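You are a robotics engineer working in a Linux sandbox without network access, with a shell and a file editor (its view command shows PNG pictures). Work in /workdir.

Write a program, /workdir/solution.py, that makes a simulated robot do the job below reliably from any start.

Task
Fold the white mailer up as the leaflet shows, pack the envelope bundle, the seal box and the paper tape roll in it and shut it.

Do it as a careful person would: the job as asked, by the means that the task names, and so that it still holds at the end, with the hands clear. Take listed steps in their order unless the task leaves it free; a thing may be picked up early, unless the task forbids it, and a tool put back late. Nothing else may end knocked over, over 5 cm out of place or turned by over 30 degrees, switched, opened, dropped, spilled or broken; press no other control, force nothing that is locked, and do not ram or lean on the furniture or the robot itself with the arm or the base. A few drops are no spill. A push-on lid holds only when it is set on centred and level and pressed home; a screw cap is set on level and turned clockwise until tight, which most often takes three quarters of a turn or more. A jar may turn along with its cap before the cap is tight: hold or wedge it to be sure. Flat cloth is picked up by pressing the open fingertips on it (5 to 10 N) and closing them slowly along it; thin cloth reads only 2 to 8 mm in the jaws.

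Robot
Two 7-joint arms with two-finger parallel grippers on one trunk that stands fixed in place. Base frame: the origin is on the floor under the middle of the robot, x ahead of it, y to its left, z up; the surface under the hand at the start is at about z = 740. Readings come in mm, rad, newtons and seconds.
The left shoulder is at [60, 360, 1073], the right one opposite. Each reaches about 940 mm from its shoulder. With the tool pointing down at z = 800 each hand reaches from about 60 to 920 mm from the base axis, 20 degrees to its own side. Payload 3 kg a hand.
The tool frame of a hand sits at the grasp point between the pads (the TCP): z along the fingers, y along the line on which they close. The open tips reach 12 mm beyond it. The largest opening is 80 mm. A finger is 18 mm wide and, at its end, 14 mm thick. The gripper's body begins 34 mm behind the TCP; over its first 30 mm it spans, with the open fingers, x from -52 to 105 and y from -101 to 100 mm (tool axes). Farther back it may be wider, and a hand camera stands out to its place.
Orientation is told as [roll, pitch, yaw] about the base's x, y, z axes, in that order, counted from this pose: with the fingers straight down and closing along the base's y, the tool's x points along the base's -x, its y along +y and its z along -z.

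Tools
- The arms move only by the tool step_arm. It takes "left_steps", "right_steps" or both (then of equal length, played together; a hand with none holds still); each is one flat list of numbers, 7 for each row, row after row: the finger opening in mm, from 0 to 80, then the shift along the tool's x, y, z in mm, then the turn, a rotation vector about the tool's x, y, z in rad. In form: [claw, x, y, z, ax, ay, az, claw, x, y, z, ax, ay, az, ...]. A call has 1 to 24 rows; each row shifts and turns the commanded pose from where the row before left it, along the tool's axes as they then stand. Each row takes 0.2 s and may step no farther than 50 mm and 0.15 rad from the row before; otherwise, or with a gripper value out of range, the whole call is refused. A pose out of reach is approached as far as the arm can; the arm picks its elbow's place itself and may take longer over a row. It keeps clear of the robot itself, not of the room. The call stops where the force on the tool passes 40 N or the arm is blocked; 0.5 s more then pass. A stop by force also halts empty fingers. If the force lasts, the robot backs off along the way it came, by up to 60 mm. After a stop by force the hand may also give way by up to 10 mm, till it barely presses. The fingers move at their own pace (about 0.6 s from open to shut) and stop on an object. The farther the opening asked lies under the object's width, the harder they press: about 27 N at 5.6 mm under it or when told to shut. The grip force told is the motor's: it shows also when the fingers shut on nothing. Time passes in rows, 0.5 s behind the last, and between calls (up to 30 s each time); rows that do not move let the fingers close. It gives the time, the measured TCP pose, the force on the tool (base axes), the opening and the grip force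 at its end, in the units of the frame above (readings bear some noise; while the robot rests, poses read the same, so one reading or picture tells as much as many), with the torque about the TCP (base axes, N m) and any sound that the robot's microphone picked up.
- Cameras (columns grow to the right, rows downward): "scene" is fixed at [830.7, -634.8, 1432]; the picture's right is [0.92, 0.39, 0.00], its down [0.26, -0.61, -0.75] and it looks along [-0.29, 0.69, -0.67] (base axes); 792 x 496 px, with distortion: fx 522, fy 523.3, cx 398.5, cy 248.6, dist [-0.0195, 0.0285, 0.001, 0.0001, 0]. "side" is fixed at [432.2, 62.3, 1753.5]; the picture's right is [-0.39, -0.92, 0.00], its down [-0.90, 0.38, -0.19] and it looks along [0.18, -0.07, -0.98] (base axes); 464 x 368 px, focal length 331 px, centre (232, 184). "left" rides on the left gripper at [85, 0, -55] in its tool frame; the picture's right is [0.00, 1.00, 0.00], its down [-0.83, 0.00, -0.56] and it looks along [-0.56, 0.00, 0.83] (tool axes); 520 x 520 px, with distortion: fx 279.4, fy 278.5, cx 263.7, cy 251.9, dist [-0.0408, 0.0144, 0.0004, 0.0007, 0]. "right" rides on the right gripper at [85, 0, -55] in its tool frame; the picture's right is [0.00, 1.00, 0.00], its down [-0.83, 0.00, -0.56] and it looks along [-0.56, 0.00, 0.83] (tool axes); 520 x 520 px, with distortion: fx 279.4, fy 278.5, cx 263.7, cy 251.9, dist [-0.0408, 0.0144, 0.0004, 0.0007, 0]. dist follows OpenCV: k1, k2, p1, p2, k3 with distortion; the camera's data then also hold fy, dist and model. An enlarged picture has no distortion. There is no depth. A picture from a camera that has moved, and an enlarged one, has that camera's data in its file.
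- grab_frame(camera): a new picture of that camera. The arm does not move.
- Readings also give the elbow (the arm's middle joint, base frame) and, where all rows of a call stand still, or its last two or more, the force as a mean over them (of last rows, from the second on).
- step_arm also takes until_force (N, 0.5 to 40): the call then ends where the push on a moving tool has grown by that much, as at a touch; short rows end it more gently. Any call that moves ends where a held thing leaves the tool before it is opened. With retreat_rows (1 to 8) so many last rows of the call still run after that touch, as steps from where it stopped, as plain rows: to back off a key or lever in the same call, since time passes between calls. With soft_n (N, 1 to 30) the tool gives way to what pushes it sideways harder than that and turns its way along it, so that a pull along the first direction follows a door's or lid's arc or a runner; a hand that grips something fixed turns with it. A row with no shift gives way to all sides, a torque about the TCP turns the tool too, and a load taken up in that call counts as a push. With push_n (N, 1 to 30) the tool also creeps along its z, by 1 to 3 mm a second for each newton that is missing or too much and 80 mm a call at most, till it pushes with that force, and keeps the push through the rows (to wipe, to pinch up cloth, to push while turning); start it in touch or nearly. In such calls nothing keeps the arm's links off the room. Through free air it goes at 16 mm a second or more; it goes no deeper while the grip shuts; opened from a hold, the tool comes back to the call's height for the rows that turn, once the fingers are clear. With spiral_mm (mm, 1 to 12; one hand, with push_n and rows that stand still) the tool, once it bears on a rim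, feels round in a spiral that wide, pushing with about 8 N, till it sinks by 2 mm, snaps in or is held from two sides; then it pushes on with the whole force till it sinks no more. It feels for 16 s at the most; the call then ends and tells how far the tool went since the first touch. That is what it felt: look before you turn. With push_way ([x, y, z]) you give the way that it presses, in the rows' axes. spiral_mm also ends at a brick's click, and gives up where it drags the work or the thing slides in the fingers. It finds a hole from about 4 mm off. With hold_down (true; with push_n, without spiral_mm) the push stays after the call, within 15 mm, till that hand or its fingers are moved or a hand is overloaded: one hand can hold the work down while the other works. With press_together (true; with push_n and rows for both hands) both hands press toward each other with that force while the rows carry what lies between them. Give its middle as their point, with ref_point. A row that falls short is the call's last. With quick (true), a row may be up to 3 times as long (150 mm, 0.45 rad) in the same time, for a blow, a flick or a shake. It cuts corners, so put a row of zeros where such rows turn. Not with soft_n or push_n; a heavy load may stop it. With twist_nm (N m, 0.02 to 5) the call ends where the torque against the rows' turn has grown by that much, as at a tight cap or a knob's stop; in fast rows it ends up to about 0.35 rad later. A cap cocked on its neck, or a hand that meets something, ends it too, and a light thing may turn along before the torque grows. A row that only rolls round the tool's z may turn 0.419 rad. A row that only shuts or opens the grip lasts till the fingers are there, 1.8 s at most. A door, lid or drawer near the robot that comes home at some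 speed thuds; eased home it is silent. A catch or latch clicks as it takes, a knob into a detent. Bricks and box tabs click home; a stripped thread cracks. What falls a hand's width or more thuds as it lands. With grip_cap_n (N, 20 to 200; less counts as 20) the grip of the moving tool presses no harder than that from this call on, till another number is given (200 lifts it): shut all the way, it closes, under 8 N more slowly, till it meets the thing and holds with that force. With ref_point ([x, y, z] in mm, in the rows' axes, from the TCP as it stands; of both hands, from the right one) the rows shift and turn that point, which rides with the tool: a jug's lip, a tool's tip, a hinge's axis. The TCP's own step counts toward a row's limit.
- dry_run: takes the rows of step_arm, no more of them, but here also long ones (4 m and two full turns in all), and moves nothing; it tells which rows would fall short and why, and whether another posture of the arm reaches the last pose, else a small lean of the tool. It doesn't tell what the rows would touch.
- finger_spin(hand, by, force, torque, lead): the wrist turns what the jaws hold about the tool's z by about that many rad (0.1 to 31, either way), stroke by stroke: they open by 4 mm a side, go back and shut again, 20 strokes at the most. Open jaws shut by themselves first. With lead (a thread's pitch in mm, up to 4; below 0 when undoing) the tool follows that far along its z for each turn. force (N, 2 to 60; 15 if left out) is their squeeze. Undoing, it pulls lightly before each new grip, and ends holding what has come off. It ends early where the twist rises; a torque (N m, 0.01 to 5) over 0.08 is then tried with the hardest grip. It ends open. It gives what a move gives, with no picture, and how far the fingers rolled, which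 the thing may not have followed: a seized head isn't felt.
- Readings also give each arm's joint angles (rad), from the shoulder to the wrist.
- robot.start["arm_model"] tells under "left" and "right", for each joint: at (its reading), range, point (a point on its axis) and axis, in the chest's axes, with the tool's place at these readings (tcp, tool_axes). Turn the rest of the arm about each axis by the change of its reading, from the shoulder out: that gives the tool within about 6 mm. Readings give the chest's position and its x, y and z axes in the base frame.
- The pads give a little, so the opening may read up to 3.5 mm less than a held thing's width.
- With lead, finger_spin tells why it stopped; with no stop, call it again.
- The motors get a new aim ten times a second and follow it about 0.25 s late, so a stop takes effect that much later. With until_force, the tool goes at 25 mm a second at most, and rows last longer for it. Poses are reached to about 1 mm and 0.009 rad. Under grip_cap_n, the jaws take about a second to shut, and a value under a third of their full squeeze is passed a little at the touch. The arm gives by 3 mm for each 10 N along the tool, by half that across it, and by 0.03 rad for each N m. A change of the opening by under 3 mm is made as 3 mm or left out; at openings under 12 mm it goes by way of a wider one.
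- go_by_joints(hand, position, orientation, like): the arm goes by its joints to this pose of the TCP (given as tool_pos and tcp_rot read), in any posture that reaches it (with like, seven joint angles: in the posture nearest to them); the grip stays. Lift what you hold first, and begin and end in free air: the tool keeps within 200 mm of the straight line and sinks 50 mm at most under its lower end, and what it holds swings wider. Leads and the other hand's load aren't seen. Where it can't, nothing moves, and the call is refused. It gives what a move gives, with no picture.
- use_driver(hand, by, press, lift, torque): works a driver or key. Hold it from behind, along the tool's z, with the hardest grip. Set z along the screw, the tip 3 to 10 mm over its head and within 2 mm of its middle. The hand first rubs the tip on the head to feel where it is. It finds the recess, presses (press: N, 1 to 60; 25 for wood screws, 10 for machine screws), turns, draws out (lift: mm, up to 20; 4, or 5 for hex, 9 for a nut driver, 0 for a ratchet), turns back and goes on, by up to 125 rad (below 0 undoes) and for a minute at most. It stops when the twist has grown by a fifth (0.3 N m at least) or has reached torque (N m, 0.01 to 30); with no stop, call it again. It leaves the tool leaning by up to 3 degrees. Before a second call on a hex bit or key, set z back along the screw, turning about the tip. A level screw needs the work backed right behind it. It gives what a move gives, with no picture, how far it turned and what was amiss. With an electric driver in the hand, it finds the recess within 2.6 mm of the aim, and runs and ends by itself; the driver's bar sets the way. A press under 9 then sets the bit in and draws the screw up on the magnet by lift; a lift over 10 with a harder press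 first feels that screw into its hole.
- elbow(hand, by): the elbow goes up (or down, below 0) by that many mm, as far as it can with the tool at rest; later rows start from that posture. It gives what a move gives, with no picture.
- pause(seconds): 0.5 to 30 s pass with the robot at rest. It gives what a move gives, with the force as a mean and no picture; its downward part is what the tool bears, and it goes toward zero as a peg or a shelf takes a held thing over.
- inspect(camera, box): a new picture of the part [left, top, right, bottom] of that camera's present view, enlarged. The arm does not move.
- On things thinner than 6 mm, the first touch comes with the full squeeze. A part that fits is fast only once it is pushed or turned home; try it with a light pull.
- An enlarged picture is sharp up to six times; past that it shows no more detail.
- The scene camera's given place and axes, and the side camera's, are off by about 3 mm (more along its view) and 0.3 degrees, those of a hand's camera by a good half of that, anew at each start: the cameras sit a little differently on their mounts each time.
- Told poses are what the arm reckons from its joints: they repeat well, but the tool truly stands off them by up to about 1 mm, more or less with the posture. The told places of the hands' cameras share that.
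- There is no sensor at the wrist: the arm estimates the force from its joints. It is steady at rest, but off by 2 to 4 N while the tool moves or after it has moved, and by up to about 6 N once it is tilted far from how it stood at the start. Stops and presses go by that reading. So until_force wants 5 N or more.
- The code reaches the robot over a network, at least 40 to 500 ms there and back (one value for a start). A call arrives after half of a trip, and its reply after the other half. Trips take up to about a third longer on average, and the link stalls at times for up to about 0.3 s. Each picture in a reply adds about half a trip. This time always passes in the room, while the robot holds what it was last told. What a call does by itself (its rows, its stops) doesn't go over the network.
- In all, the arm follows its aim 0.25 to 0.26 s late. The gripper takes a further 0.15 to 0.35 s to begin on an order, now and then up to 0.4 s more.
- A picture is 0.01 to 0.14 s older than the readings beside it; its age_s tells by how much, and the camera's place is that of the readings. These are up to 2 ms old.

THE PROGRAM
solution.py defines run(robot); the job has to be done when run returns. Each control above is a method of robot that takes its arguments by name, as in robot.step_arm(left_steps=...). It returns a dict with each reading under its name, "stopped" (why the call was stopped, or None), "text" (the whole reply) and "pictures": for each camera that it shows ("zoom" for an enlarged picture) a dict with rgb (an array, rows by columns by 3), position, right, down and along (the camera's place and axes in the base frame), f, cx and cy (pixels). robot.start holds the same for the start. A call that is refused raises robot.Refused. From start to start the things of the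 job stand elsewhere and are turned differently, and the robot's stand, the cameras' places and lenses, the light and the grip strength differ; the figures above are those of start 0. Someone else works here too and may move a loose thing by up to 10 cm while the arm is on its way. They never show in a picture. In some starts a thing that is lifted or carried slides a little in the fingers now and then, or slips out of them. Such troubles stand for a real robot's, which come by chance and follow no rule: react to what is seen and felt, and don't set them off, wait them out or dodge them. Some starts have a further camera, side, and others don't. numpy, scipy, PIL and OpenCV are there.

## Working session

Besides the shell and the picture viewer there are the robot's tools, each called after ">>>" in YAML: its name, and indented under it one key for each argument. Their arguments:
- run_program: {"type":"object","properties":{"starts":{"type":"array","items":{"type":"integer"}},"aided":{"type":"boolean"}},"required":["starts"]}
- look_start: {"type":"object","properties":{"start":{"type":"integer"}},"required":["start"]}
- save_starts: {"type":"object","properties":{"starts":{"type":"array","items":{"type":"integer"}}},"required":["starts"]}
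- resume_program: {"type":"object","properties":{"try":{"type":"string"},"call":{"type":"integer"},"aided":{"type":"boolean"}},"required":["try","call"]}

Start 0 reads:
time_s: 0.0
left_tool_pos: [603.9, 330.4, 1018.6]
left_tcp_rot: [0.0, 0.002, 0.0]
left_wrist_force: [0.0, 0.0, 0.0]
left_wrist_torque: [0.0, 0.0, 0.0]
left_opening: 79.9
left_finger_force: 0.1
left_joint angles: [0.079, 0.049, -0.024, 2.15, 0.002, 0.946, 0.054]
left_elbow: [158.0, 354.0, 1385.0]
right_tool_pos: [510.5, -209.1, 1029.8]
right_tcp_rot: [0.0, 0.002, -0.002]
right_wrist_force: [0.0, 0.0, 0.0]
right_wrist_torque: [0.0, 0.0, 0.0]
right_opening: 79.9
right_finger_force: 0.1
right_joint angles: [0.223, -0.166, 0.098, 2.37, 0.021, 0.937, 0.311]
right_elbow: [86.0, -345.9, 1398.1]
chest position: [0.1, 0.0, 1073.0]
chest axes: [[1.0, 0.0, 0.0], [0.0, 1.0, 0.0], [0.0, 0.0, 1.0]]
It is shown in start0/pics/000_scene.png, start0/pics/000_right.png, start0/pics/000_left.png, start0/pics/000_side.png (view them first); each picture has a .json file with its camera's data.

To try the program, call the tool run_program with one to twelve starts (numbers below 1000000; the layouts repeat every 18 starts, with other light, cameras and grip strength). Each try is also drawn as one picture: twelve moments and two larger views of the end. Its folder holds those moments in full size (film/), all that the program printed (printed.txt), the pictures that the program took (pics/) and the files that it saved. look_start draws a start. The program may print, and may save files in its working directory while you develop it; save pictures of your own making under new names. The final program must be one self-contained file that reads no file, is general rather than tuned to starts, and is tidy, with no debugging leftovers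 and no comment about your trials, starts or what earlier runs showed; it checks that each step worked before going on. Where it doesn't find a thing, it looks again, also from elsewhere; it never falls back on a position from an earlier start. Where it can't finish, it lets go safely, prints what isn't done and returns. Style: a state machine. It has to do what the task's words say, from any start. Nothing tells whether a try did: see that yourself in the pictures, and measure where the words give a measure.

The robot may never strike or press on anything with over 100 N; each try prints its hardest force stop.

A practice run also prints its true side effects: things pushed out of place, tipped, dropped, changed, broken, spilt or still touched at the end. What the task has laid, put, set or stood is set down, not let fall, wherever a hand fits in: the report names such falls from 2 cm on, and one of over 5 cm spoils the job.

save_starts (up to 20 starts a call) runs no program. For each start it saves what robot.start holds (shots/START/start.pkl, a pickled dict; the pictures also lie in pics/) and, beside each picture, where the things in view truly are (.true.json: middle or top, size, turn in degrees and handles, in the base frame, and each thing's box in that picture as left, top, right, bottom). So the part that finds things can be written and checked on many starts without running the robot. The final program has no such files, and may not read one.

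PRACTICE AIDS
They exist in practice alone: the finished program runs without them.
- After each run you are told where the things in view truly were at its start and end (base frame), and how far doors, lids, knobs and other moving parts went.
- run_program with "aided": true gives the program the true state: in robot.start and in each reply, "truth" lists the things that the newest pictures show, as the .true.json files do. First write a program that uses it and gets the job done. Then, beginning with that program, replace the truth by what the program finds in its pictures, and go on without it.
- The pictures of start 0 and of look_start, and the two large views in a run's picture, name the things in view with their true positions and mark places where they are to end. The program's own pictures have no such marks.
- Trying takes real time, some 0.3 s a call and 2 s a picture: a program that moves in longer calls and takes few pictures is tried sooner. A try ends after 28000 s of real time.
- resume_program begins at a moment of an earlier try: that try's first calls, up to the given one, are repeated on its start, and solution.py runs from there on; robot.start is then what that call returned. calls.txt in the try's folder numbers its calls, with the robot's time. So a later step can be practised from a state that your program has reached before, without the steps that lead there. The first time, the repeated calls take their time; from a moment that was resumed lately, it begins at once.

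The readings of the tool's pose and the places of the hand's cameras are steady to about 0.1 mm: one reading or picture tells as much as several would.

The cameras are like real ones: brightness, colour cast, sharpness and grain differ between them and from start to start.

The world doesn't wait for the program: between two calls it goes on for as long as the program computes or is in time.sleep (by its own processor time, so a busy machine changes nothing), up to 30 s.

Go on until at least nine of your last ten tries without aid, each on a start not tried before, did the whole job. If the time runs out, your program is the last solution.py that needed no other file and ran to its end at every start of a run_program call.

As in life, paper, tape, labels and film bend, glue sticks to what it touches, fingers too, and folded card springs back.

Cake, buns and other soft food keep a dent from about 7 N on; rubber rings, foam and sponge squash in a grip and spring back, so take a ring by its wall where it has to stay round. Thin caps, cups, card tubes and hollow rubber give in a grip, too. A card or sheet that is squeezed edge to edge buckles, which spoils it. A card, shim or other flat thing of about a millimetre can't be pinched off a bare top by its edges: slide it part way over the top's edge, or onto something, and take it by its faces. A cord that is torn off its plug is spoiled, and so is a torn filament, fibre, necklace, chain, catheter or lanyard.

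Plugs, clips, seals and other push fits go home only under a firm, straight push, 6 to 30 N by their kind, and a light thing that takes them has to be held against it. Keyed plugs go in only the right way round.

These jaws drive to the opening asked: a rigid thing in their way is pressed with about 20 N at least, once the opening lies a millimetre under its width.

```bash
cd /workdir; ls -laR . | head -60; cat start0/pics/*.json; nproc; free -g; python3 -c "import cv2, scipy, numpy; print(cv2.__version__, scipy.__version__, numpy.__version__)"
```

```text
.:
total 16
drwxr-xr-x  4 agent agent 4096 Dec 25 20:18 .
drwxr-xr-x 22 root  root  4096 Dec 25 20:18 ..
drwxr-xr-x  2 agent agent 4096 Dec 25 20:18 pics
drwxr-xr-x  3 agent agent 4096 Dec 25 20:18 start0

./pics:
total 8
drwxr-xr-x 2 agent agent 4096 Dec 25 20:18 .
drwxr-xr-x 4 agent agent 4096 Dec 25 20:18 ..

./start0:
total 12
drwxr-xr-x 3 agent agent 4096 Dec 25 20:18 .
drwxr-xr-x 4 agent agent 4096 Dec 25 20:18 ..
drwxr-xr-x 2 agent agent 4096 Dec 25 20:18 pics

./start0/pics:
total 1688
drwxr-xr-x 2 agent agent   4096 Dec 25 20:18 .
drwxr-xr-x 3 agent agent   4096 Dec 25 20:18 ..
-rw-r--r-- 1 agent agent    272 Jan  1  1970 000_left.json
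-rw-r--r-- 1 agent agent 398590 Jan  1  1970 000_left.png
-rw-r--r-- 1 agent agent    272 Jan  1  1970 000_right.json
-rw-r--r-- 1 agent agent 386330 Jan  1  1970 000_right.png
-rw-r--r-- 1 agent agent    272 Jan  1  1970 000_scene.json
-rw-r--r-- 1 agent agent 632423 Jan  1  1970 000_scene.png
-rw-r--r-- 1 agent agent    195 Jan  1  1970 000_side.json
-rw-r--r-- 1 agent agent 277571 Jan  1  1970 000_side.png
{"position": [519.5, 330.2, 1073.5], "right": [-0.0001, 1.0, 0.0029], "down": [0.8287, -0.0015, 0.5596], "along": [0.5596, 0.0025, -0.8287], "f": 279.4, "cx": 263.7, "cy": 251.9, "fy": 278.5, "dist": [-0.0408, 0.0144, 0.0004, 0.0007, 0], "model": "radial", "age_s": 0.108}{"position": [425.4, -208.8, 1084.7], "right": [0.0025, 1.0, 0.0019], "down": [0.8283, -0.0031, 0.5602], "along": [0.5602, 0.0002, -0.8283], "f": 279.4, "cx": 263.7, "cy": 251.9, "fy": 278.5, "dist": [-0.0408, 0.0144, 0.0004, 0.0007, 0], "model": "radial", "age_s": 0.095}{"position": [830.7, -634.8, 1432.0], "right": [0.9195, 0.393, 0.0], "down": [0.2621, -0.6132, -0.7452], "along": [-0.2929, 0.6852, -0.6669], "f": 522.0, "cx": 398.5, "cy": 248.6, "fy": 523.3, "dist": [-0.0195, 0.0285, 0.001, 0.0001, 0], "model": "radial", "age_s": 0.095}{"position": [432.2, 62.3, 1753.5], "right": [-0.3872, -0.922, 0.0], "down": [-0.9049, 0.3801, -0.1915], "along": [0.1766, -0.0742, -0.9815], "f": 331.4, "cx": 232.0, "cy": 184.0, "age_s": 0.091}2
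               total        used        free      shared  buff/cache   available
Mem:               3           0           3           0           0           3
Swap:              0           0           0
4.12.0 1.16.1 2.3.5
```

View /workdir/start0/pics/000_scene.png

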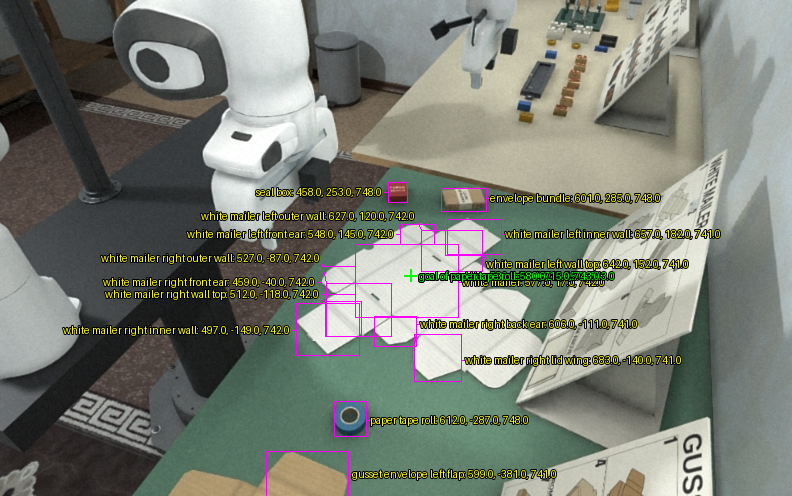

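View /workdir/start0/pics/000_right.png

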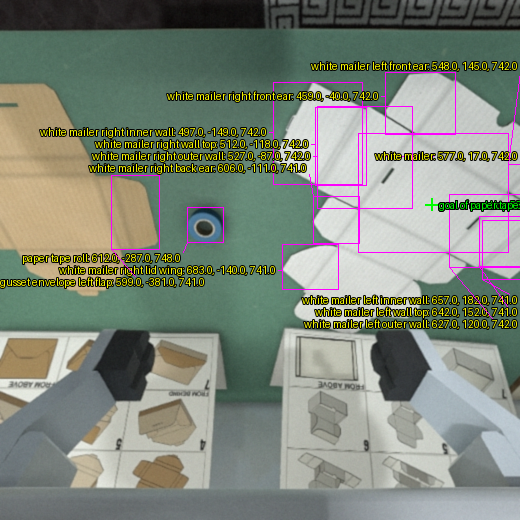

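View /workdir/start0/pics/000_left.png

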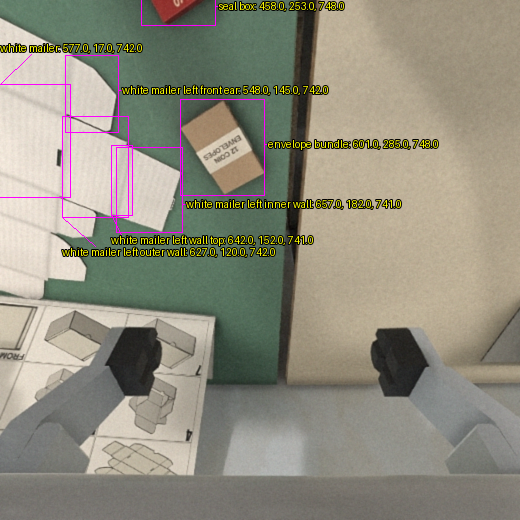

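View /workdir/start0/pics/000_side.png

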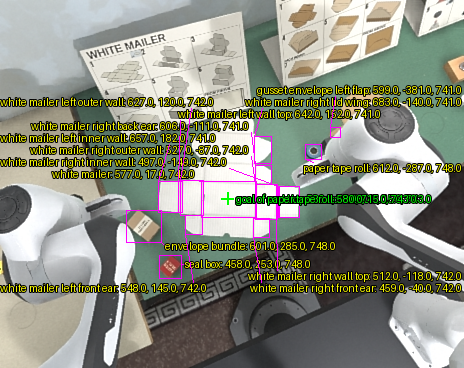

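>>> save_starts:
  starts: [0,1,2,3,4,5,6,7,8,9,10,11,12,13,14,15,16,17]

```text
shots/0: start.pkl, pics/000_scene.true.json, pics/000_right.true.json, pics/000_left.true.json, pics/000_side.true.json
shots/1: start.pkl, pics/000_scene.true.json, pics/000_right.true.json, pics/000_left.true.json, pics/000_side.true.json
shots/2: start.pkl, pics/000_scene.true.json, pics/000_right.true.json, pics/000_left.true.json, pics/000_side.true.json
shots/3: start.pkl, pics/000_scene.true.json, pics/000_right.true.json, pics/000_left.true.json, pics/000_side.true.json
shots/4: start.pkl, pics/000_scene.true.json, pics/000_right.true.json, pics/000_left.true.json, pics/000_side.true.json
shots/5: start.pkl, pics/000_scene.true.json, pics/000_right.true.json, pics/000_left.true.json, pics/000_side.true.json
shots/6: start.pkl, pics/000_scene.true.json, pics/000_right.true.json, pics/000_left.true.json, pics/000_side.true.json
shots/7: start.pkl, pics/000_scene.true.json, pics/000_right.true.json, pics/000_left.true.json, pics/000_side.true.json
shots/8: start.pkl, pics/000_scene.true.json, pics/000_right.true.json, pics/000_left.true.json, pics/000_side.true.json
shots/9: start.pkl, pics/000_scene.true.json, pics/000_right.true.json, pics/000_left.true.json, pics/000_side.true.json
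shots/10: start.pkl, pics/000_scene.true.json, pics/000_right.true.json, pics/000_left.true.json, pics/000_side.true.json
shots/11: start.pkl, pics/000_scene.true.json, pics/000_right.true.json, pics/000_left.true.json, pics/000_side.true.json
shots/12: start.pkl, pics/000_scene.true.json, pics/000_right.true.json, pics/000_left.true.json, pics/000_side.true.json
shots/13: start.pkl, pics/000_scene.true.json, pics/000_right.true.json, pics/000_left.true.json, pics/000_side.true.json
shots/14: start.pkl, pics/000_scene.true.json, pics/000_right.true.json, pics/000_left.true.json, pics/000_side.true.json
shots/15: start.pkl, pics/000_scene.true.json, pics/000_right.true.json, pics/000_left.true.json, pics/000_side.true.json
shots/16: start.pkl, pics/000_scene.true.json, pics/000_right.true.json, pics/000_left.true.json, pics/000_side.true.json
shots/17: start.pkl, pics/000_scene.true.json, pics/000_right.true.json, pics/000_left.true.json, pics/000_side.true.json
```

```bash
cd /workdir; ls -R shots/0; cat shots/0/pics/000_scene.true.json; echo; python3 -c "
import pickle
d=pickle.load(open('shots/0/start.pkl','rb'))
for k,v in d.items():
    if k=='pictures':
        for c,p in v.items(): print(c,{a:(b if a!='rgb' else b.shape) for a,b in p.items()})
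    else: print(k,':',v)
"
```

```text
shots/0:
pics
start.pkl

shots/0/pics:
000_left.json
000_left.png
000_left.true.json
000_right.json
000_right.png
000_right.true.json
000_scene.json
000_scene.png
000_scene.true.json
000_side.json
000_side.png
000_side.true.json
{"time_s": 0.0, "things": [{"name": "white mailer", "centre": [577.0, 17.0, 742.0], "size": [166.0, 103.0, 3.0], "yaw": -116.0, "tilt": 0, "foot_top_z": [740.0, 743.0], "box": [355, 244, 458, 317]}, {"name": "envelope bundle", "centre": [601.0, 285.0, 748.0], "size": [56.0, 87.0, 17.0], "yaw": -61.0, "tilt": 0, "foot_top_z": [740.0, 757.0], "box": [441, 188, 486, 211]}, {"name": "white mailer inside", "top": [580.0, 15.0, 743.0], "size": [122.0, 76.0], "yaw": -116.0}, {"name": "seal box", "centre": [458.0, 253.0, 748.0], "size": [40.0, 52.0, 16.0], "yaw": 26.0, "tilt": 0, "foot_top_z": [740.0, 756.0], "box": [388, 182, 407, 202]}, {"name": "paper tape roll", "centre": [612.0, -287.0, 748.0], "size": [46.0, 46.0, 16.0], "yaw": 27.0, "tilt": 0, "foot_top_z": [740.0, 756.0], "box": [334, 401, 366, 436]}, {"name": "white mailer right inner wall", "centre": [497.0, -149.0, 742.0], "handles": [[487.0, -170.0, 742.0]], "moves": "turns", "axis": [-0.9, 0.44, 0.0], "pivot": [510.0, -121.0, 742.0], "now": -0.0, "shut_open": [90.0, 0.0], "box": [296, 303, 359, 355]}, {"name": "white mailer right wall top", "centre": [512.0, -118.0, 742.0], "moves": "turns", "axis": [-0.9, 0.44, 0.0], "pivot": [513.0, -115.0, 742.0], "now": -0.0, "shut_open": [90.0, 0.0], "box": [325, 301, 361, 336]}, {"name": "white mailer right outer wall", "centre": [527.0, -87.0, 742.0], "moves": "turns", "axis": [-0.9, 0.44, 0.0], "pivot": [541.0, -58.0, 742.0], "now": -0.0, "shut_open": [90.0, 0.0], "box": [326, 283, 391, 336]}, {"name": "white mailer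 left inner wall", "centre": [657.0, 182.0, 741.0], "handles": [[667.0, 203.0, 741.0]], "moves": "turns", "axis": [0.9, -0.44, 0.0], "pivot": [644.0, 155.0, 741.0], "now": -0.0, "shut_open": [90.0, 0.0], "box": [447, 219, 501, 254]}, {"name": "white mailer right back ear", "centre": [606.0, -111.0, 741.0], "handles": [[595.0, -125.0, 741.0]], "moves": "turns", "axis": [-0.9, 0.44, 0.0], "pivot": [617.0, -92.0, 741.0], "now": 0.0, "shut_open": [90.0, 0.0], "box": [374, 316, 416, 346]}, {"name": "white mailer left wall top", "centre": [642.0, 152.0, 741.0], "moves": "turns", "axis": [0.9, -0.44, 0.0], "pivot": [641.0, 149.0, 741.0], "now": -0.0, "shut_open": [90.0, 0.0], "box": [445, 230, 482, 255]}, {"name": "white mailer right front ear", "centre": [459.0, -40.0, 742.0], "handles": [[455.0, -57.0, 742.0]], "moves": "turns", "axis": [-0.9, 0.44, 0.0], "pivot": [467.0, -19.0, 742.0], "now": 0.0, "shut_open": [90.0, 0.0], "box": [321, 266, 355, 294]}, {"name": "white mailer left front ear", "centre": [548.0, 145.0, 742.0], "handles": [[559.0, 158.0, 742.0]], "moves": "turns", "axis": [0.9, -0.44, 0.0], "pivot": [536.0, 125.0, 742.0], "now": -0.0, "shut_open": [90.0, 0.0], "box": [400, 224, 434, 244]}, {"name": "white mailer right lid wing", "centre": [683.0, -140.0, 741.0], "handles": [[682.0, -165.0, 741.0]], "moves": "turns", "axis": [-0.9, 0.44, 0.0], "pivot": [692.0, -119.0, 741.0], "now": 0.0, "shut_open": [90.0, 0.0], "box": [414, 334, 461, 381]}, {"name": "gusset envelope left flap", "centre": [599.0, -381.0, 741.0], "handles": [[599.0, -368.0, 741.0]], "moves": "turns", "axis": [1.0, 0.0, 0.0], "pivot": [599.0, -400.0, 741.0], "now": -0.0, "shut_open": [90.0, 0.0], "box": [266, 451, 348, 501]}, {"name": "white mailer left outer wall", "centre": [627.0, 120.0, 742.0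], "moves": "turns", "axis": [0.9, -0.44, 0.0], "pivot": [613.0, 92.0, 742.0], "now": -0.0, "shut_open": [90.0, 0.0], "box": [421, 230, 482, 271]}]}
stopped : None
text : time_s: 0.0
left_tool_pos: [603.9, 330.4, 1018.6]
left_tcp_rot: [0.0, 0.002, 0.0]
left_wrist_force: [0.0, 0.0, 0.0]
left_wrist_torque: [0.0, 0.0, 0.0]
left_opening: 79.9
left_finger_force: 0.1
left_joint angles: [0.079, 0.049, -0.024, 2.15, 0.002, 0.946, 0.054]
left_elbow: [158.0, 354.0, 1385.0]
right_tool_pos: [510.5, -209.1, 1029.8]
right_tcp_rot: [0.0, 0.002, -0.002]
right_wrist_force: [0.0, 0.0, 0.0]
right_wrist_torque: [0.0, 0.0, 0.0]
right_opening: 79.9
right_finger_force: 0.1
right_joint angles: [0.223, -0.166, 0.098, 2.37, 0.021, 0.937, 0.311]
right_elbow: [86.0, -345.9, 1398.1]
chest position: [0.1, 0.0, 1073.0]
chest axes: [[1.0, 0.0, 0.0], [0.0, 1.0, 0.0], [0.0, 0.0, 1.0]]
time_s : 0.0
left_tool_pos : [603.9, 330.4, 1018.6]
left_tcp_rot : [0.0, 0.002, 0.0]
left_wrist_force : [0.0, 0.0, 0.0]
left_wrist_torque : [0.0, 0.0, 0.0]
left_opening : 79.9
left_finger_force : 0.1
left_joint angles : [0.079, 0.049, -0.024, 2.15, 0.002, 0.946, 0.054]
left_elbow : [158.0, 354.0, 1385.0]
right_tool_pos : [510.5, -209.1, 1029.8]
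right_tcp_rot : [0.0, 0.002, -0.002]
right_wrist_force : [0.0, 0.0, 0.0]
right_wrist_torque : [0.0, 0.0, 0.0]
right_opening : 79.9
right_finger_force : 0.1
right_joint angles : [0.223, -0.166, 0.098, 2.37, 0.021, 0.937, 0.311]
right_elbow : [86.0, -345.9, 1398.1]
chest position : [0.1, 0.0, 1073.0]
chest axes : [[1.0, 0.0, 0.0], [0.0, 1.0, 0.0], [0.0, 0.0, 1.0]]
scene {'position': array([ 830.7, -634.8, 1432. ]), 'right': array([0.9195, 0.393 , 0.    ]), 'down': array([ 0.2621, -0.6132, -0.7452]), 'along': array([-0.2929,  0.6852, -0.6669]), 'f': 522.0, 'cx': 398.5, 'cy': 248.6, 'fy': 523.3, 'dist': array([-0.0195,  0.0285,  0.001 ,  0.0001,  0.    ]), 'model': 'radial', 'age_s': 0.095, 'rgb': (496, 792, 3)}
right {'position': array([ 425.4, -208.8, 1084.7]), 'right': array([0.0025, 1.    , 0.0019]), 'down': array([ 0.8283, -0.0031,  0.5602]), 'along': array([ 5.602e-01,  2.000e-04, -8.283e-01]), 'f': 279.4, 'cx': 263.7, 'cy': 251.9, 'fy': 278.5, 'dist': array([-0.0408,  0.0144,  0.0004,  0.0007,  0.    ]), 'model': 'radial', 'age_s': 0.095, 'rgb': (520, 520, 3)}
left {'position': array([ 519.5,  330.2, 1073.5]), 'right': array([-1.0e-04,  1.0e+00,  2.9e-03]), 'down': array([ 0.8287, -0.0015,  0.5596]), 'along': array([ 0.5596,  0.0025, -0.8287]), 'f': 279.4, 'cx': 263.7, 'cy': 251.9, 'fy': 278.5, 'dist': array([-0.0408,  0.0144,  0.0004,  0.0007,  0.    ]), 'model': 'radial', 'age_s': 0.108, 'rgb': (520, 520, 3)}
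side {'position': array([ 432.2,   62.3, 1753.5]), 'right': array([-0.3872, -0.922 ,  0.    ]), 'down': array([-0.9049,  0.3801, -0.1915]), 'along': array([ 0.1766, -0.0742, -0.9815]), 'f': 331.4, 'cx': 232.0, 'cy': 184.0, 'age_s': 0.091, 'rgb': (368, 464, 3)}
arm_model : {'left': {'at': [0.07784, 0.04887, -0.02356, 2.14972, 0.00105, 0.94544, 0.05411], 'range': [[-2.86234, 2.86234], [-1.72788, 1.72788], [-2.86234, 2.86234], [0.10472, 3.03687], [-2.86234, 2.86234], [-0.57596, 3.12414], [-3.64774, 2.07694]], 'point': [[60.0, 360.0, 0.0], [60.0, 360.0, 0.0], [75.4, 358.8, 315.6], [157.7, 354.3, 311.6], [516.4, 335.0, 152.8], [516.4, 335.0, 152.8], [604.0, 330.3, 45.6]], 'axis': [[0.0, 0.0, -1.0], [0.0778, 0.997, 0.0], [-0.0487, 0.0038, -0.9988], [0.0543, 0.9985, 0.0012], [-0.8082, 0.0433, 0.5873], [0.0537, 0.9986, 0.0003], [0.0023, -0.0005, 1.0]], 'slides': [False, False, False, False, False, False, False], 'tcp': [603.8, 330.4, -54.4], 'tool_axes': [[-1.0, -0.0003, 0.0023], [-0.0003, 1.0, 0.0005], [-0.0023, 0.0005, -1.0]]}, 'right': {'at': [0.22358, -0.16616, 0.09774, 2.37086, 0.02007, 0.93777, 0.31015], 'range': [[-2.86234, 2.86234], [-1.72788, 1.72788], [-2.86234, 2.86234], [0.10472, 3.03687], [-2.86234, 2.86234], [-0.57596, 3.12414], [-3.64774, 2.07694]], 'point': [[60.0, -360.0, 0.0], [60.0, -360.0, 0.0], [9.0, -371.6, 311.6], [86.2, -345.8, 325.2], [427.0, -235.6, 164.0], [427.0, -235.6, 164.0], [510.7, -208.9, 56.9]], 'axis': [[0.0, 0.0, 1.0], [-0.2217, 0.9751, 0.0], [-0.1613, -0.0367, 0.9862], [-0.3146, 0.9491, -0.0161], [0.7674, 0.2443, -0.5928], [-0.3033, 0.9529, 0.0], [-0.0014, -0.0004, -1.0]], 'slides': [False, False, False, False, False, False, False], 'tcp': [510.5, -209.0, -43.1], 'tool_axes': [[-1.0, 0.0019, 0.0014], [0.0019, 1.0, -0.0004], [-0.0014, -0.0004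, -1.0]]}}
```

```bash
cd /workdir; cat > summ.py <<'E'
import json,glob,pickle,sys
for s in range(18):
    th={}
    cams=[]
    for f in sorted(glob.glob(f'shots/{s}/pics/*.true.json')):
        cams.append(f.split('_')[-1].split('.')[0])
        for t in json.load(open(f))['things']: th[t['name']]=t
    d=pickle.load(open(f'shots/{s}/start.pkl','rb'))
    print('==',s,cams,d['left_tool_pos'],d['right_tool_pos'],d['chest position'],d['pictures']['scene']['position'], d['pictures']['scene']['rgb'].shape, d['pictures']['left']['rgb'].shape,d['pictures']['left']['f'])
    for n,t in th.items():
        if 'moves' in t and n.startswith('white'): continue
        print('   ',n,t.get('centre',t.get('top')),t.get('size'),t.get('yaw'))
E
python3 summ.py
```

```text
== 0 ['left', 'right', 'scene', 'side'] [603.9, 330.4, 1018.6] [510.5, -209.1, 1029.8] [0.1, 0.0, 1073.0] [ 830.7 -634.8 1432. ] (496, 792, 3) (520, 520, 3) 279.4
    white mailer [577.0, 17.0, 742.0] [166.0, 103.0, 3.0] -116.0
    envelope bundle [601.0, 285.0, 748.0] [56.0, 87.0, 17.0] -61.0
    white mailer inside [580.0, 15.0, 743.0] [122.0, 76.0] -116.0
    seal box [458.0, 253.0, 748.0] [40.0, 52.0, 16.0] 26.0
    paper tape roll [612.0, -287.0, 748.0] [46.0, 46.0, 16.0] 27.0
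    gusset envelope left flap [599.0, -381.0, 741.0] None None
== 1 ['left', 'right', 'scene', 'side'] [520.6, 127.4, 986.0] [466.1, -230.5, 1036.4] [-0.0, -0.0, 1073.1] [ 559.6 -799.9 1444. ] (496, 792, 3) (520, 520, 3) 279.4
    white mailer [687.0, -92.0, 741.0] [166.0, 103.0, 3.0] 114.0
    envelope bundle [528.0, 138.0, 748.0] [56.0, 87.0, 17.0] 48.0
    white mailer inside [684.0, -94.0, 743.0] [122.0, 76.0] 114.0
    seal box [698.0, 150.0, 748.0] [40.0, 52.0, 16.0] -8.0
    paper tape roll [697.0, -407.0, 748.0] [46.0, 46.0, 16.0] 1.0
== 2 ['left', 'right', 'scene', 'side'] [657.7, 230.9, 1032.3] [505.0, -245.5, 1023.4] [0.1, 0.1, 1073.0] [ 702.4 -605.4 1508.7] (496, 792, 3) (520, 520, 3) 279.4
    white mailer [558.0, -100.0, 741.0] [166.0, 103.0, 3.0] -93.0
    envelope bundle [657.0, 190.0, 748.0] [56.0, 87.0, 17.0] -80.0
    white mailer inside [562.0, -101.0, 743.0] [122.0, 76.0] -93.0
    seal box [758.0, 138.0, 748.0] [40.0, 52.0, 16.0] 129.0
    paper tape roll [695.0, -286.0, 748.0] [46.0, 46.0, 16.0] 103.0
== 3 ['left', 'right', 'scene', 'side'] [629.3, 169.9, 1080.9] [465.2, -249.8, 1072.3] [-0.0, -0.2, 1073.0] [ 472.3 -781.3 1365.5] (496, 792, 3) (520, 520, 3) 279.4
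    white mailer [667.0, -82.0, 741.0] [166.0, 103.0, 3.0] 77.0
    envelope bundle [720.0, 292.0, 748.0] [56.0, 87.0, 17.0] 150.0
    white mailer inside [663.0, -81.0, 743.0] [122.0, 76.0] 77.0
    seal box [467.0, 148.0, 748.0] [40.0, 52.0, 16.0] 116.0
    paper tape roll [523.0, -330.0, 748.0] [46.0, 46.0, 16.0] 87.0
== 4 ['left', 'right', 'scene', 'side'] [483.1, 269.1, 1060.4] [600.7, -189.9, 1028.2] [0.1, -0.0, 1072.9] [  14.6 1092.4 2070.2] (496, 792, 3) (520, 520, 3) 279.4
    white mailer [555.0, 56.0, 741.0] [166.0, 103.0, 3.0] -126.0
    envelope bundle [474.0, 328.0, 748.0] [56.0, 87.0, 17.0] -80.0
    white mailer inside [558.0, 53.0, 743.0] [122.0, 76.0] -126.0
    seal box [692.0, 292.0, 748.0] [40.0, 52.0, 16.0] -76.0
    paper tape roll [466.0, -226.0, 748.0] [46.0, 46.0, 16.0] 12.0
    gusset envelope left flap [599.0, -331.0, 741.0] None None
    gusset envelope left gusset [599.0, -360.0, 741.0] None None
== 5 ['left', 'right', 'scene', 'side'] [623.3, 232.5, 1023.3] [469.0, -224.1, 1052.2] [-0.0, 0.0, 1073.0] [ 424.4 -732.6 1436.9] (496, 792, 3) (520, 520, 3) 279.4
    white mailer [645.0, -19.0, 741.0] [166.0, 103.0, 3.0] -175.0
    envelope bundle [509.0, 253.0, 748.0] [56.0, 87.0, 17.0] 90.0
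    white mailer inside [645.0, -23.0, 743.0] [122.0, 76.0] -175.0
    seal box [735.0, 184.0, 748.0] [40.0, 52.0, 16.0] -41.0
    paper tape roll [490.0, -314.0, 748.0] [46.0, 46.0, 16.0] -21.0
    gusset envelope left flap [600.0, -380.0, 741.0] None None
== 6 ['left', 'right', 'scene', 'side'] [534.3, 213.6, 1055.4] [635.1, -242.8, 1042.1] [0.0, 0.1, 1073.1] [ 824.4  443.1 1613. ] (496, 792, 3) (520, 520, 3) 279.4
    white mailer [650.0, -115.0, 741.0] [166.0, 103.0, 3.0] -36.0
    envelope bundle [696.0, 249.0, 748.0] [56.0, 87.0, 17.0] 21.0
    white mailer inside [653.0, -112.0, 743.0] [122.0, 76.0] -36.0
    seal box [488.0, 214.0, 748.0] [40.0, 52.0, 16.0] 63.0
    paper tape roll [545.0, -273.0, 748.0] [46.0, 46.0, 16.0] -51.0
    gusset envelope left flap [600.0, -380.0, 741.0] None None
    gusset envelope left gusset [600.0, -410.0, 741.0] None None
== 7 ['left', 'right', 'scene', 'side'] [553.3, 172.0, 1052.5] [639.4, -270.7, 1080.1] [-0.0, -0.1, 1072.8] [ 315.4  676.7 1319.3] (496, 792, 3) (520, 520, 3) 279.4
    white mailer [560.0, -76.0, 741.0] [166.0, 103.0, 3.0] 43.0
    envelope bundle [451.0, 211.0, 748.0] [56.0, 87.0, 17.0] -114.0
    white mailer inside [557.0, -73.0, 743.0] [122.0, 76.0] 43.0
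    seal box [650.0, 170.0, 748.0] [40.0, 52.0, 16.0] 24.0
    paper tape roll [547.0, -310.0, 748.0] [46.0, 46.0, 16.0] 22.0
== 8 ['left', 'right', 'scene', 'side'] [529.9, 208.5, 987.0] [587.2, -289.4, 1074.8] [-0.1, -0.0, 1072.9] [ 834.  -497.4 1599.9] (496, 792, 3) (520, 520, 3) 279.4
    white mailer [547.0, -49.0, 741.0] [166.0, 103.0, 3.0] -105.0
    envelope bundle [545.0, 236.0, 748.0] [56.0, 87.0, 17.0] 132.0
    white mailer inside [551.0, -50.0, 743.0] [122.0, 76.0] -105.0
    seal box [717.0, 167.0, 748.0] [40.0, 52.0, 16.0] -147.0
    paper tape roll [729.0, -341.0, 748.0] [46.0, 46.0, 16.0] 72.0
== 9 ['left', 'right', 'scene', 'side'] [435.3, 285.3, 1020.3] [519.2, -134.4, 1059.5] [-0.1, -0.0, 1072.8] [ 456.9  679.6 1467.3] (496, 792, 3) (520, 520, 3) 279.4
    white mailer [576.0, 91.0, 741.0] [166.0, 103.0, 3.0] -175.0
    envelope bundle [497.0, 275.0, 748.0] [56.0, 87.0, 17.0] 44.0
    white mailer inside [576.0, 87.0, 743.0] [122.0, 76.0] -175.0
    seal box [700.0, 276.0, 748.0] [40.0, 52.0, 16.0] 158.0
    paper tape roll [504.0, -310.0, 748.0] [46.0, 46.0, 16.0] 15.0
== 10 ['left', 'right', 'scene', 'side'] [594.2, 115.7, 1062.6] [485.8, -394.4, 979.4] [0.1, -0.0, 1073.1] [ 176.2  536.2 1409.3] (496, 792, 3) (520, 520, 3) 279.4
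    white mailer [476.0, -180.0, 741.0] [166.0, 103.0, 3.0] -27.0
    envelope bundle [484.0, 163.0, 748.0] [56.0, 87.0, 17.0] 63.0
    white mailer inside [478.0, -176.0, 743.0] [122.0, 76.0] -27.0
    seal box [642.0, 130.0, 748.0] [40.0, 52.0, 16.0] 74.0
    paper tape roll [463.0, -386.0, 748.0] [46.0, 46.0, 16.0] 41.0
    gusset envelope left flap [550.0, -480.0, 741.0] None None
    gusset envelope left gusset [550.0, -510.0, 741.0] None None
    gusset envelope bottom gusset [481.0, -600.0, 741.0] None None
    gusset envelope bottom flap [433.0, -600.0, 741.0] None None
    gusset envelope [550.0, -600.0, 741.0] [160.0, 115.0, 2.0] -90.0
== 11 ['left', 'right', 'scene', 'side'] [497.4, 245.1, 992.4] [516.7, -199.9, 1044.8] [-0.1, 0.0, 1073.1] [ 271.6 -949.7 1674.7] (496, 792, 3) (520, 520, 3) 279.4
    white mailer [563.0, -6.0, 741.0] [166.0, 103.0, 3.0] -137.0
    envelope bundle [427.0, 168.0, 748.0] [56.0, 87.0, 17.0] -48.0
    white mailer inside [566.0, -9.0, 743.0] [122.0, 76.0] -137.0
    seal box [759.0, 186.0, 748.0] [40.0, 52.0, 16.0] 75.0
    paper tape roll [399.0, -229.0, 748.0] [46.0, 46.0, 16.0] 165.0
== 12 ['left', 'right', 'scene', 'side'] [523.8, 247.0, 1035.6] [577.7, -159.6, 1017.3] [-0.0, -0.1, 1072.9] [ 185.5 1011.8 1523.9] (496, 792, 3) (520, 520, 3) 279.4
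    white mailer [567.0, 32.0, 741.0] [166.0, 103.0, 3.0] -128.0
    envelope bundle [595.0, 348.0, 748.0] [56.0, 87.0, 17.0] -17.0
    white mailer inside [570.0, 30.0, 743.0] [122.0, 76.0] -128.0
    seal box [820.0, 283.0, 748.0] [40.0, 52.0, 16.0] -111.0
    paper tape roll [651.0, -276.0, 748.0] [46.0, 46.0, 16.0] -28.0
== 13 ['left', 'right', 'scene', 'side'] [598.1, 248.9, 1032.8] [480.6, -206.0, 1050.0] [0.1, -0.2, 1072.9] [ -15.4 -898.7 1724.9] (496, 792, 3) (520, 520, 3) 279.4
    white mailer [549.0, -2.0, 741.0] [166.0, 103.0, 3.0] -176.0
    envelope bundle [413.0, 169.0, 748.0] [56.0, 87.0, 17.0] -172.0
    white mailer inside [549.0, -6.0, 743.0] [122.0, 76.0] -176.0
    seal box [583.0, 182.0, 748.0] [40.0, 52.0, 16.0] -23.0
    paper tape roll [428.0, -396.0, 748.0] [46.0, 46.0, 16.0] 153.0
== 14 ['left', 'right', 'scene', 'side'] [479.7, 67.9, 1022.3] [566.0, -320.5, 1000.6] [0.0, 0.1, 1073.1] [ 815.3 -676.4 1518. ] (496, 792, 3) (520, 520, 3) 279.4
    white mailer [619.0, -156.0, 741.0] [166.0, 103.0, 3.0] -110.0
    envelope bundle [560.0, 47.0, 748.0] [56.0, 87.0, 17.0] 102.0
    white mailer inside [623.0, -157.0, 743.0] [122.0, 76.0] -110.0
    seal box [794.0, 44.0, 748.0] [40.0, 52.0, 16.0] -154.0
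    paper tape roll [671.0, -363.0, 748.0] [46.0, 46.0, 16.0] 177.0
    gusset envelope left flap [650.0, -530.0, 741.0] None None
== 15 ['left', 'right', 'scene', 'side'] [566.8, 191.9, 1031.6] [517.9, -367.5, 1010.7] [0.1, -0.0, 1072.9] [   -8.4 -1375.1  1845.7] (496, 792, 3) (520, 520, 3) 279.4
    white mailer [632.0, -137.0, 741.0] [166.0, 103.0, 3.0] 147.0
    envelope bundle [647.0, 121.0, 748.0] [56.0, 87.0, 17.0] -67.0
    white mailer inside [630.0, -140.0, 743.0] [122.0, 76.0] 147.0
    seal box [464.0, 194.0, 748.0] [40.0, 52.0, 16.0] -30.0
    paper tape roll [485.0, -461.0, 748.0] [46.0, 46.0, 16.0] 61.0
    gusset envelope left flap [600.0, -480.0, 741.0] None None
    gusset envelope left gusset [600.0, -510.0, 741.0] None None
    gusset envelope bottom gusset [531.0, -600.0, 741.0] None None
== 16 ['left', 'right', 'scene', 'side'] [617.5, 141.1, 1049.0] [525.9, -342.4, 1021.4] [0.0, 0.0, 1073.0] [ 105.9  174.1 1618. ] (496, 792, 3) (520, 520, 3) 279.4
    white mailer [487.0, -138.0, 741.0] [166.0, 103.0, 3.0] -109.0
    envelope bundle [412.0, 116.0, 748.0] [56.0, 87.0, 17.0] 177.0
    white mailer inside [490.0, -139.0, 743.0] [122.0, 76.0] -109.0
    seal box [730.0, 36.0, 748.0] [40.0, 52.0, 16.0] 51.0
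    paper tape roll [500.0, -406.0, 748.0] [46.0, 46.0, 16.0] -107.0
    gusset envelope left flap [550.0, -530.0, 741.0] None None
== 17 ['left', 'right', 'scene', 'side'] [537.2, 288.9, 1071.2] [637.6, -179.3, 1069.8] [0.1, -0.1, 1073.0] [ 217.6  995.4 1650.6] (496, 792, 3) (520, 520, 3) 279.4
    white mailer [572.0, 23.0, 741.0] [166.0, 103.0, 3.0] -152.0
    envelope bundle [470.0, 266.0, 748.0] [56.0, 87.0, 17.0] -104.0
    white mailer inside [574.0, 19.0, 743.0] [122.0, 76.0] -152.0
    seal box [652.0, 338.0, 748.0] [40.0, 52.0, 16.0] 103.0
    paper tape roll [488.0, -201.0, 748.0] [46.0, 46.0, 16.0] 173.0
    gusset envelope left flap [550.0, -330.0, 741.0] None None
    gusset envelope left gusset [550.0, -360.0, 741.0] None None
```

```bash
cd /workdir; python3 -c "
from PIL import Image
for k in range(3):
    W=Image.new('RGB',(792*2,496*3))
    for i in range(6):
        s=k*6+i
        im=Image.open(f'shots/{s}/pics/000_scene.png').resize((792,496))
        W.paste(im,((i%2)*792,(i//2)*496))
    W.save(f'pics/scenes{k}.png')
"
```

```text
(no output)
```

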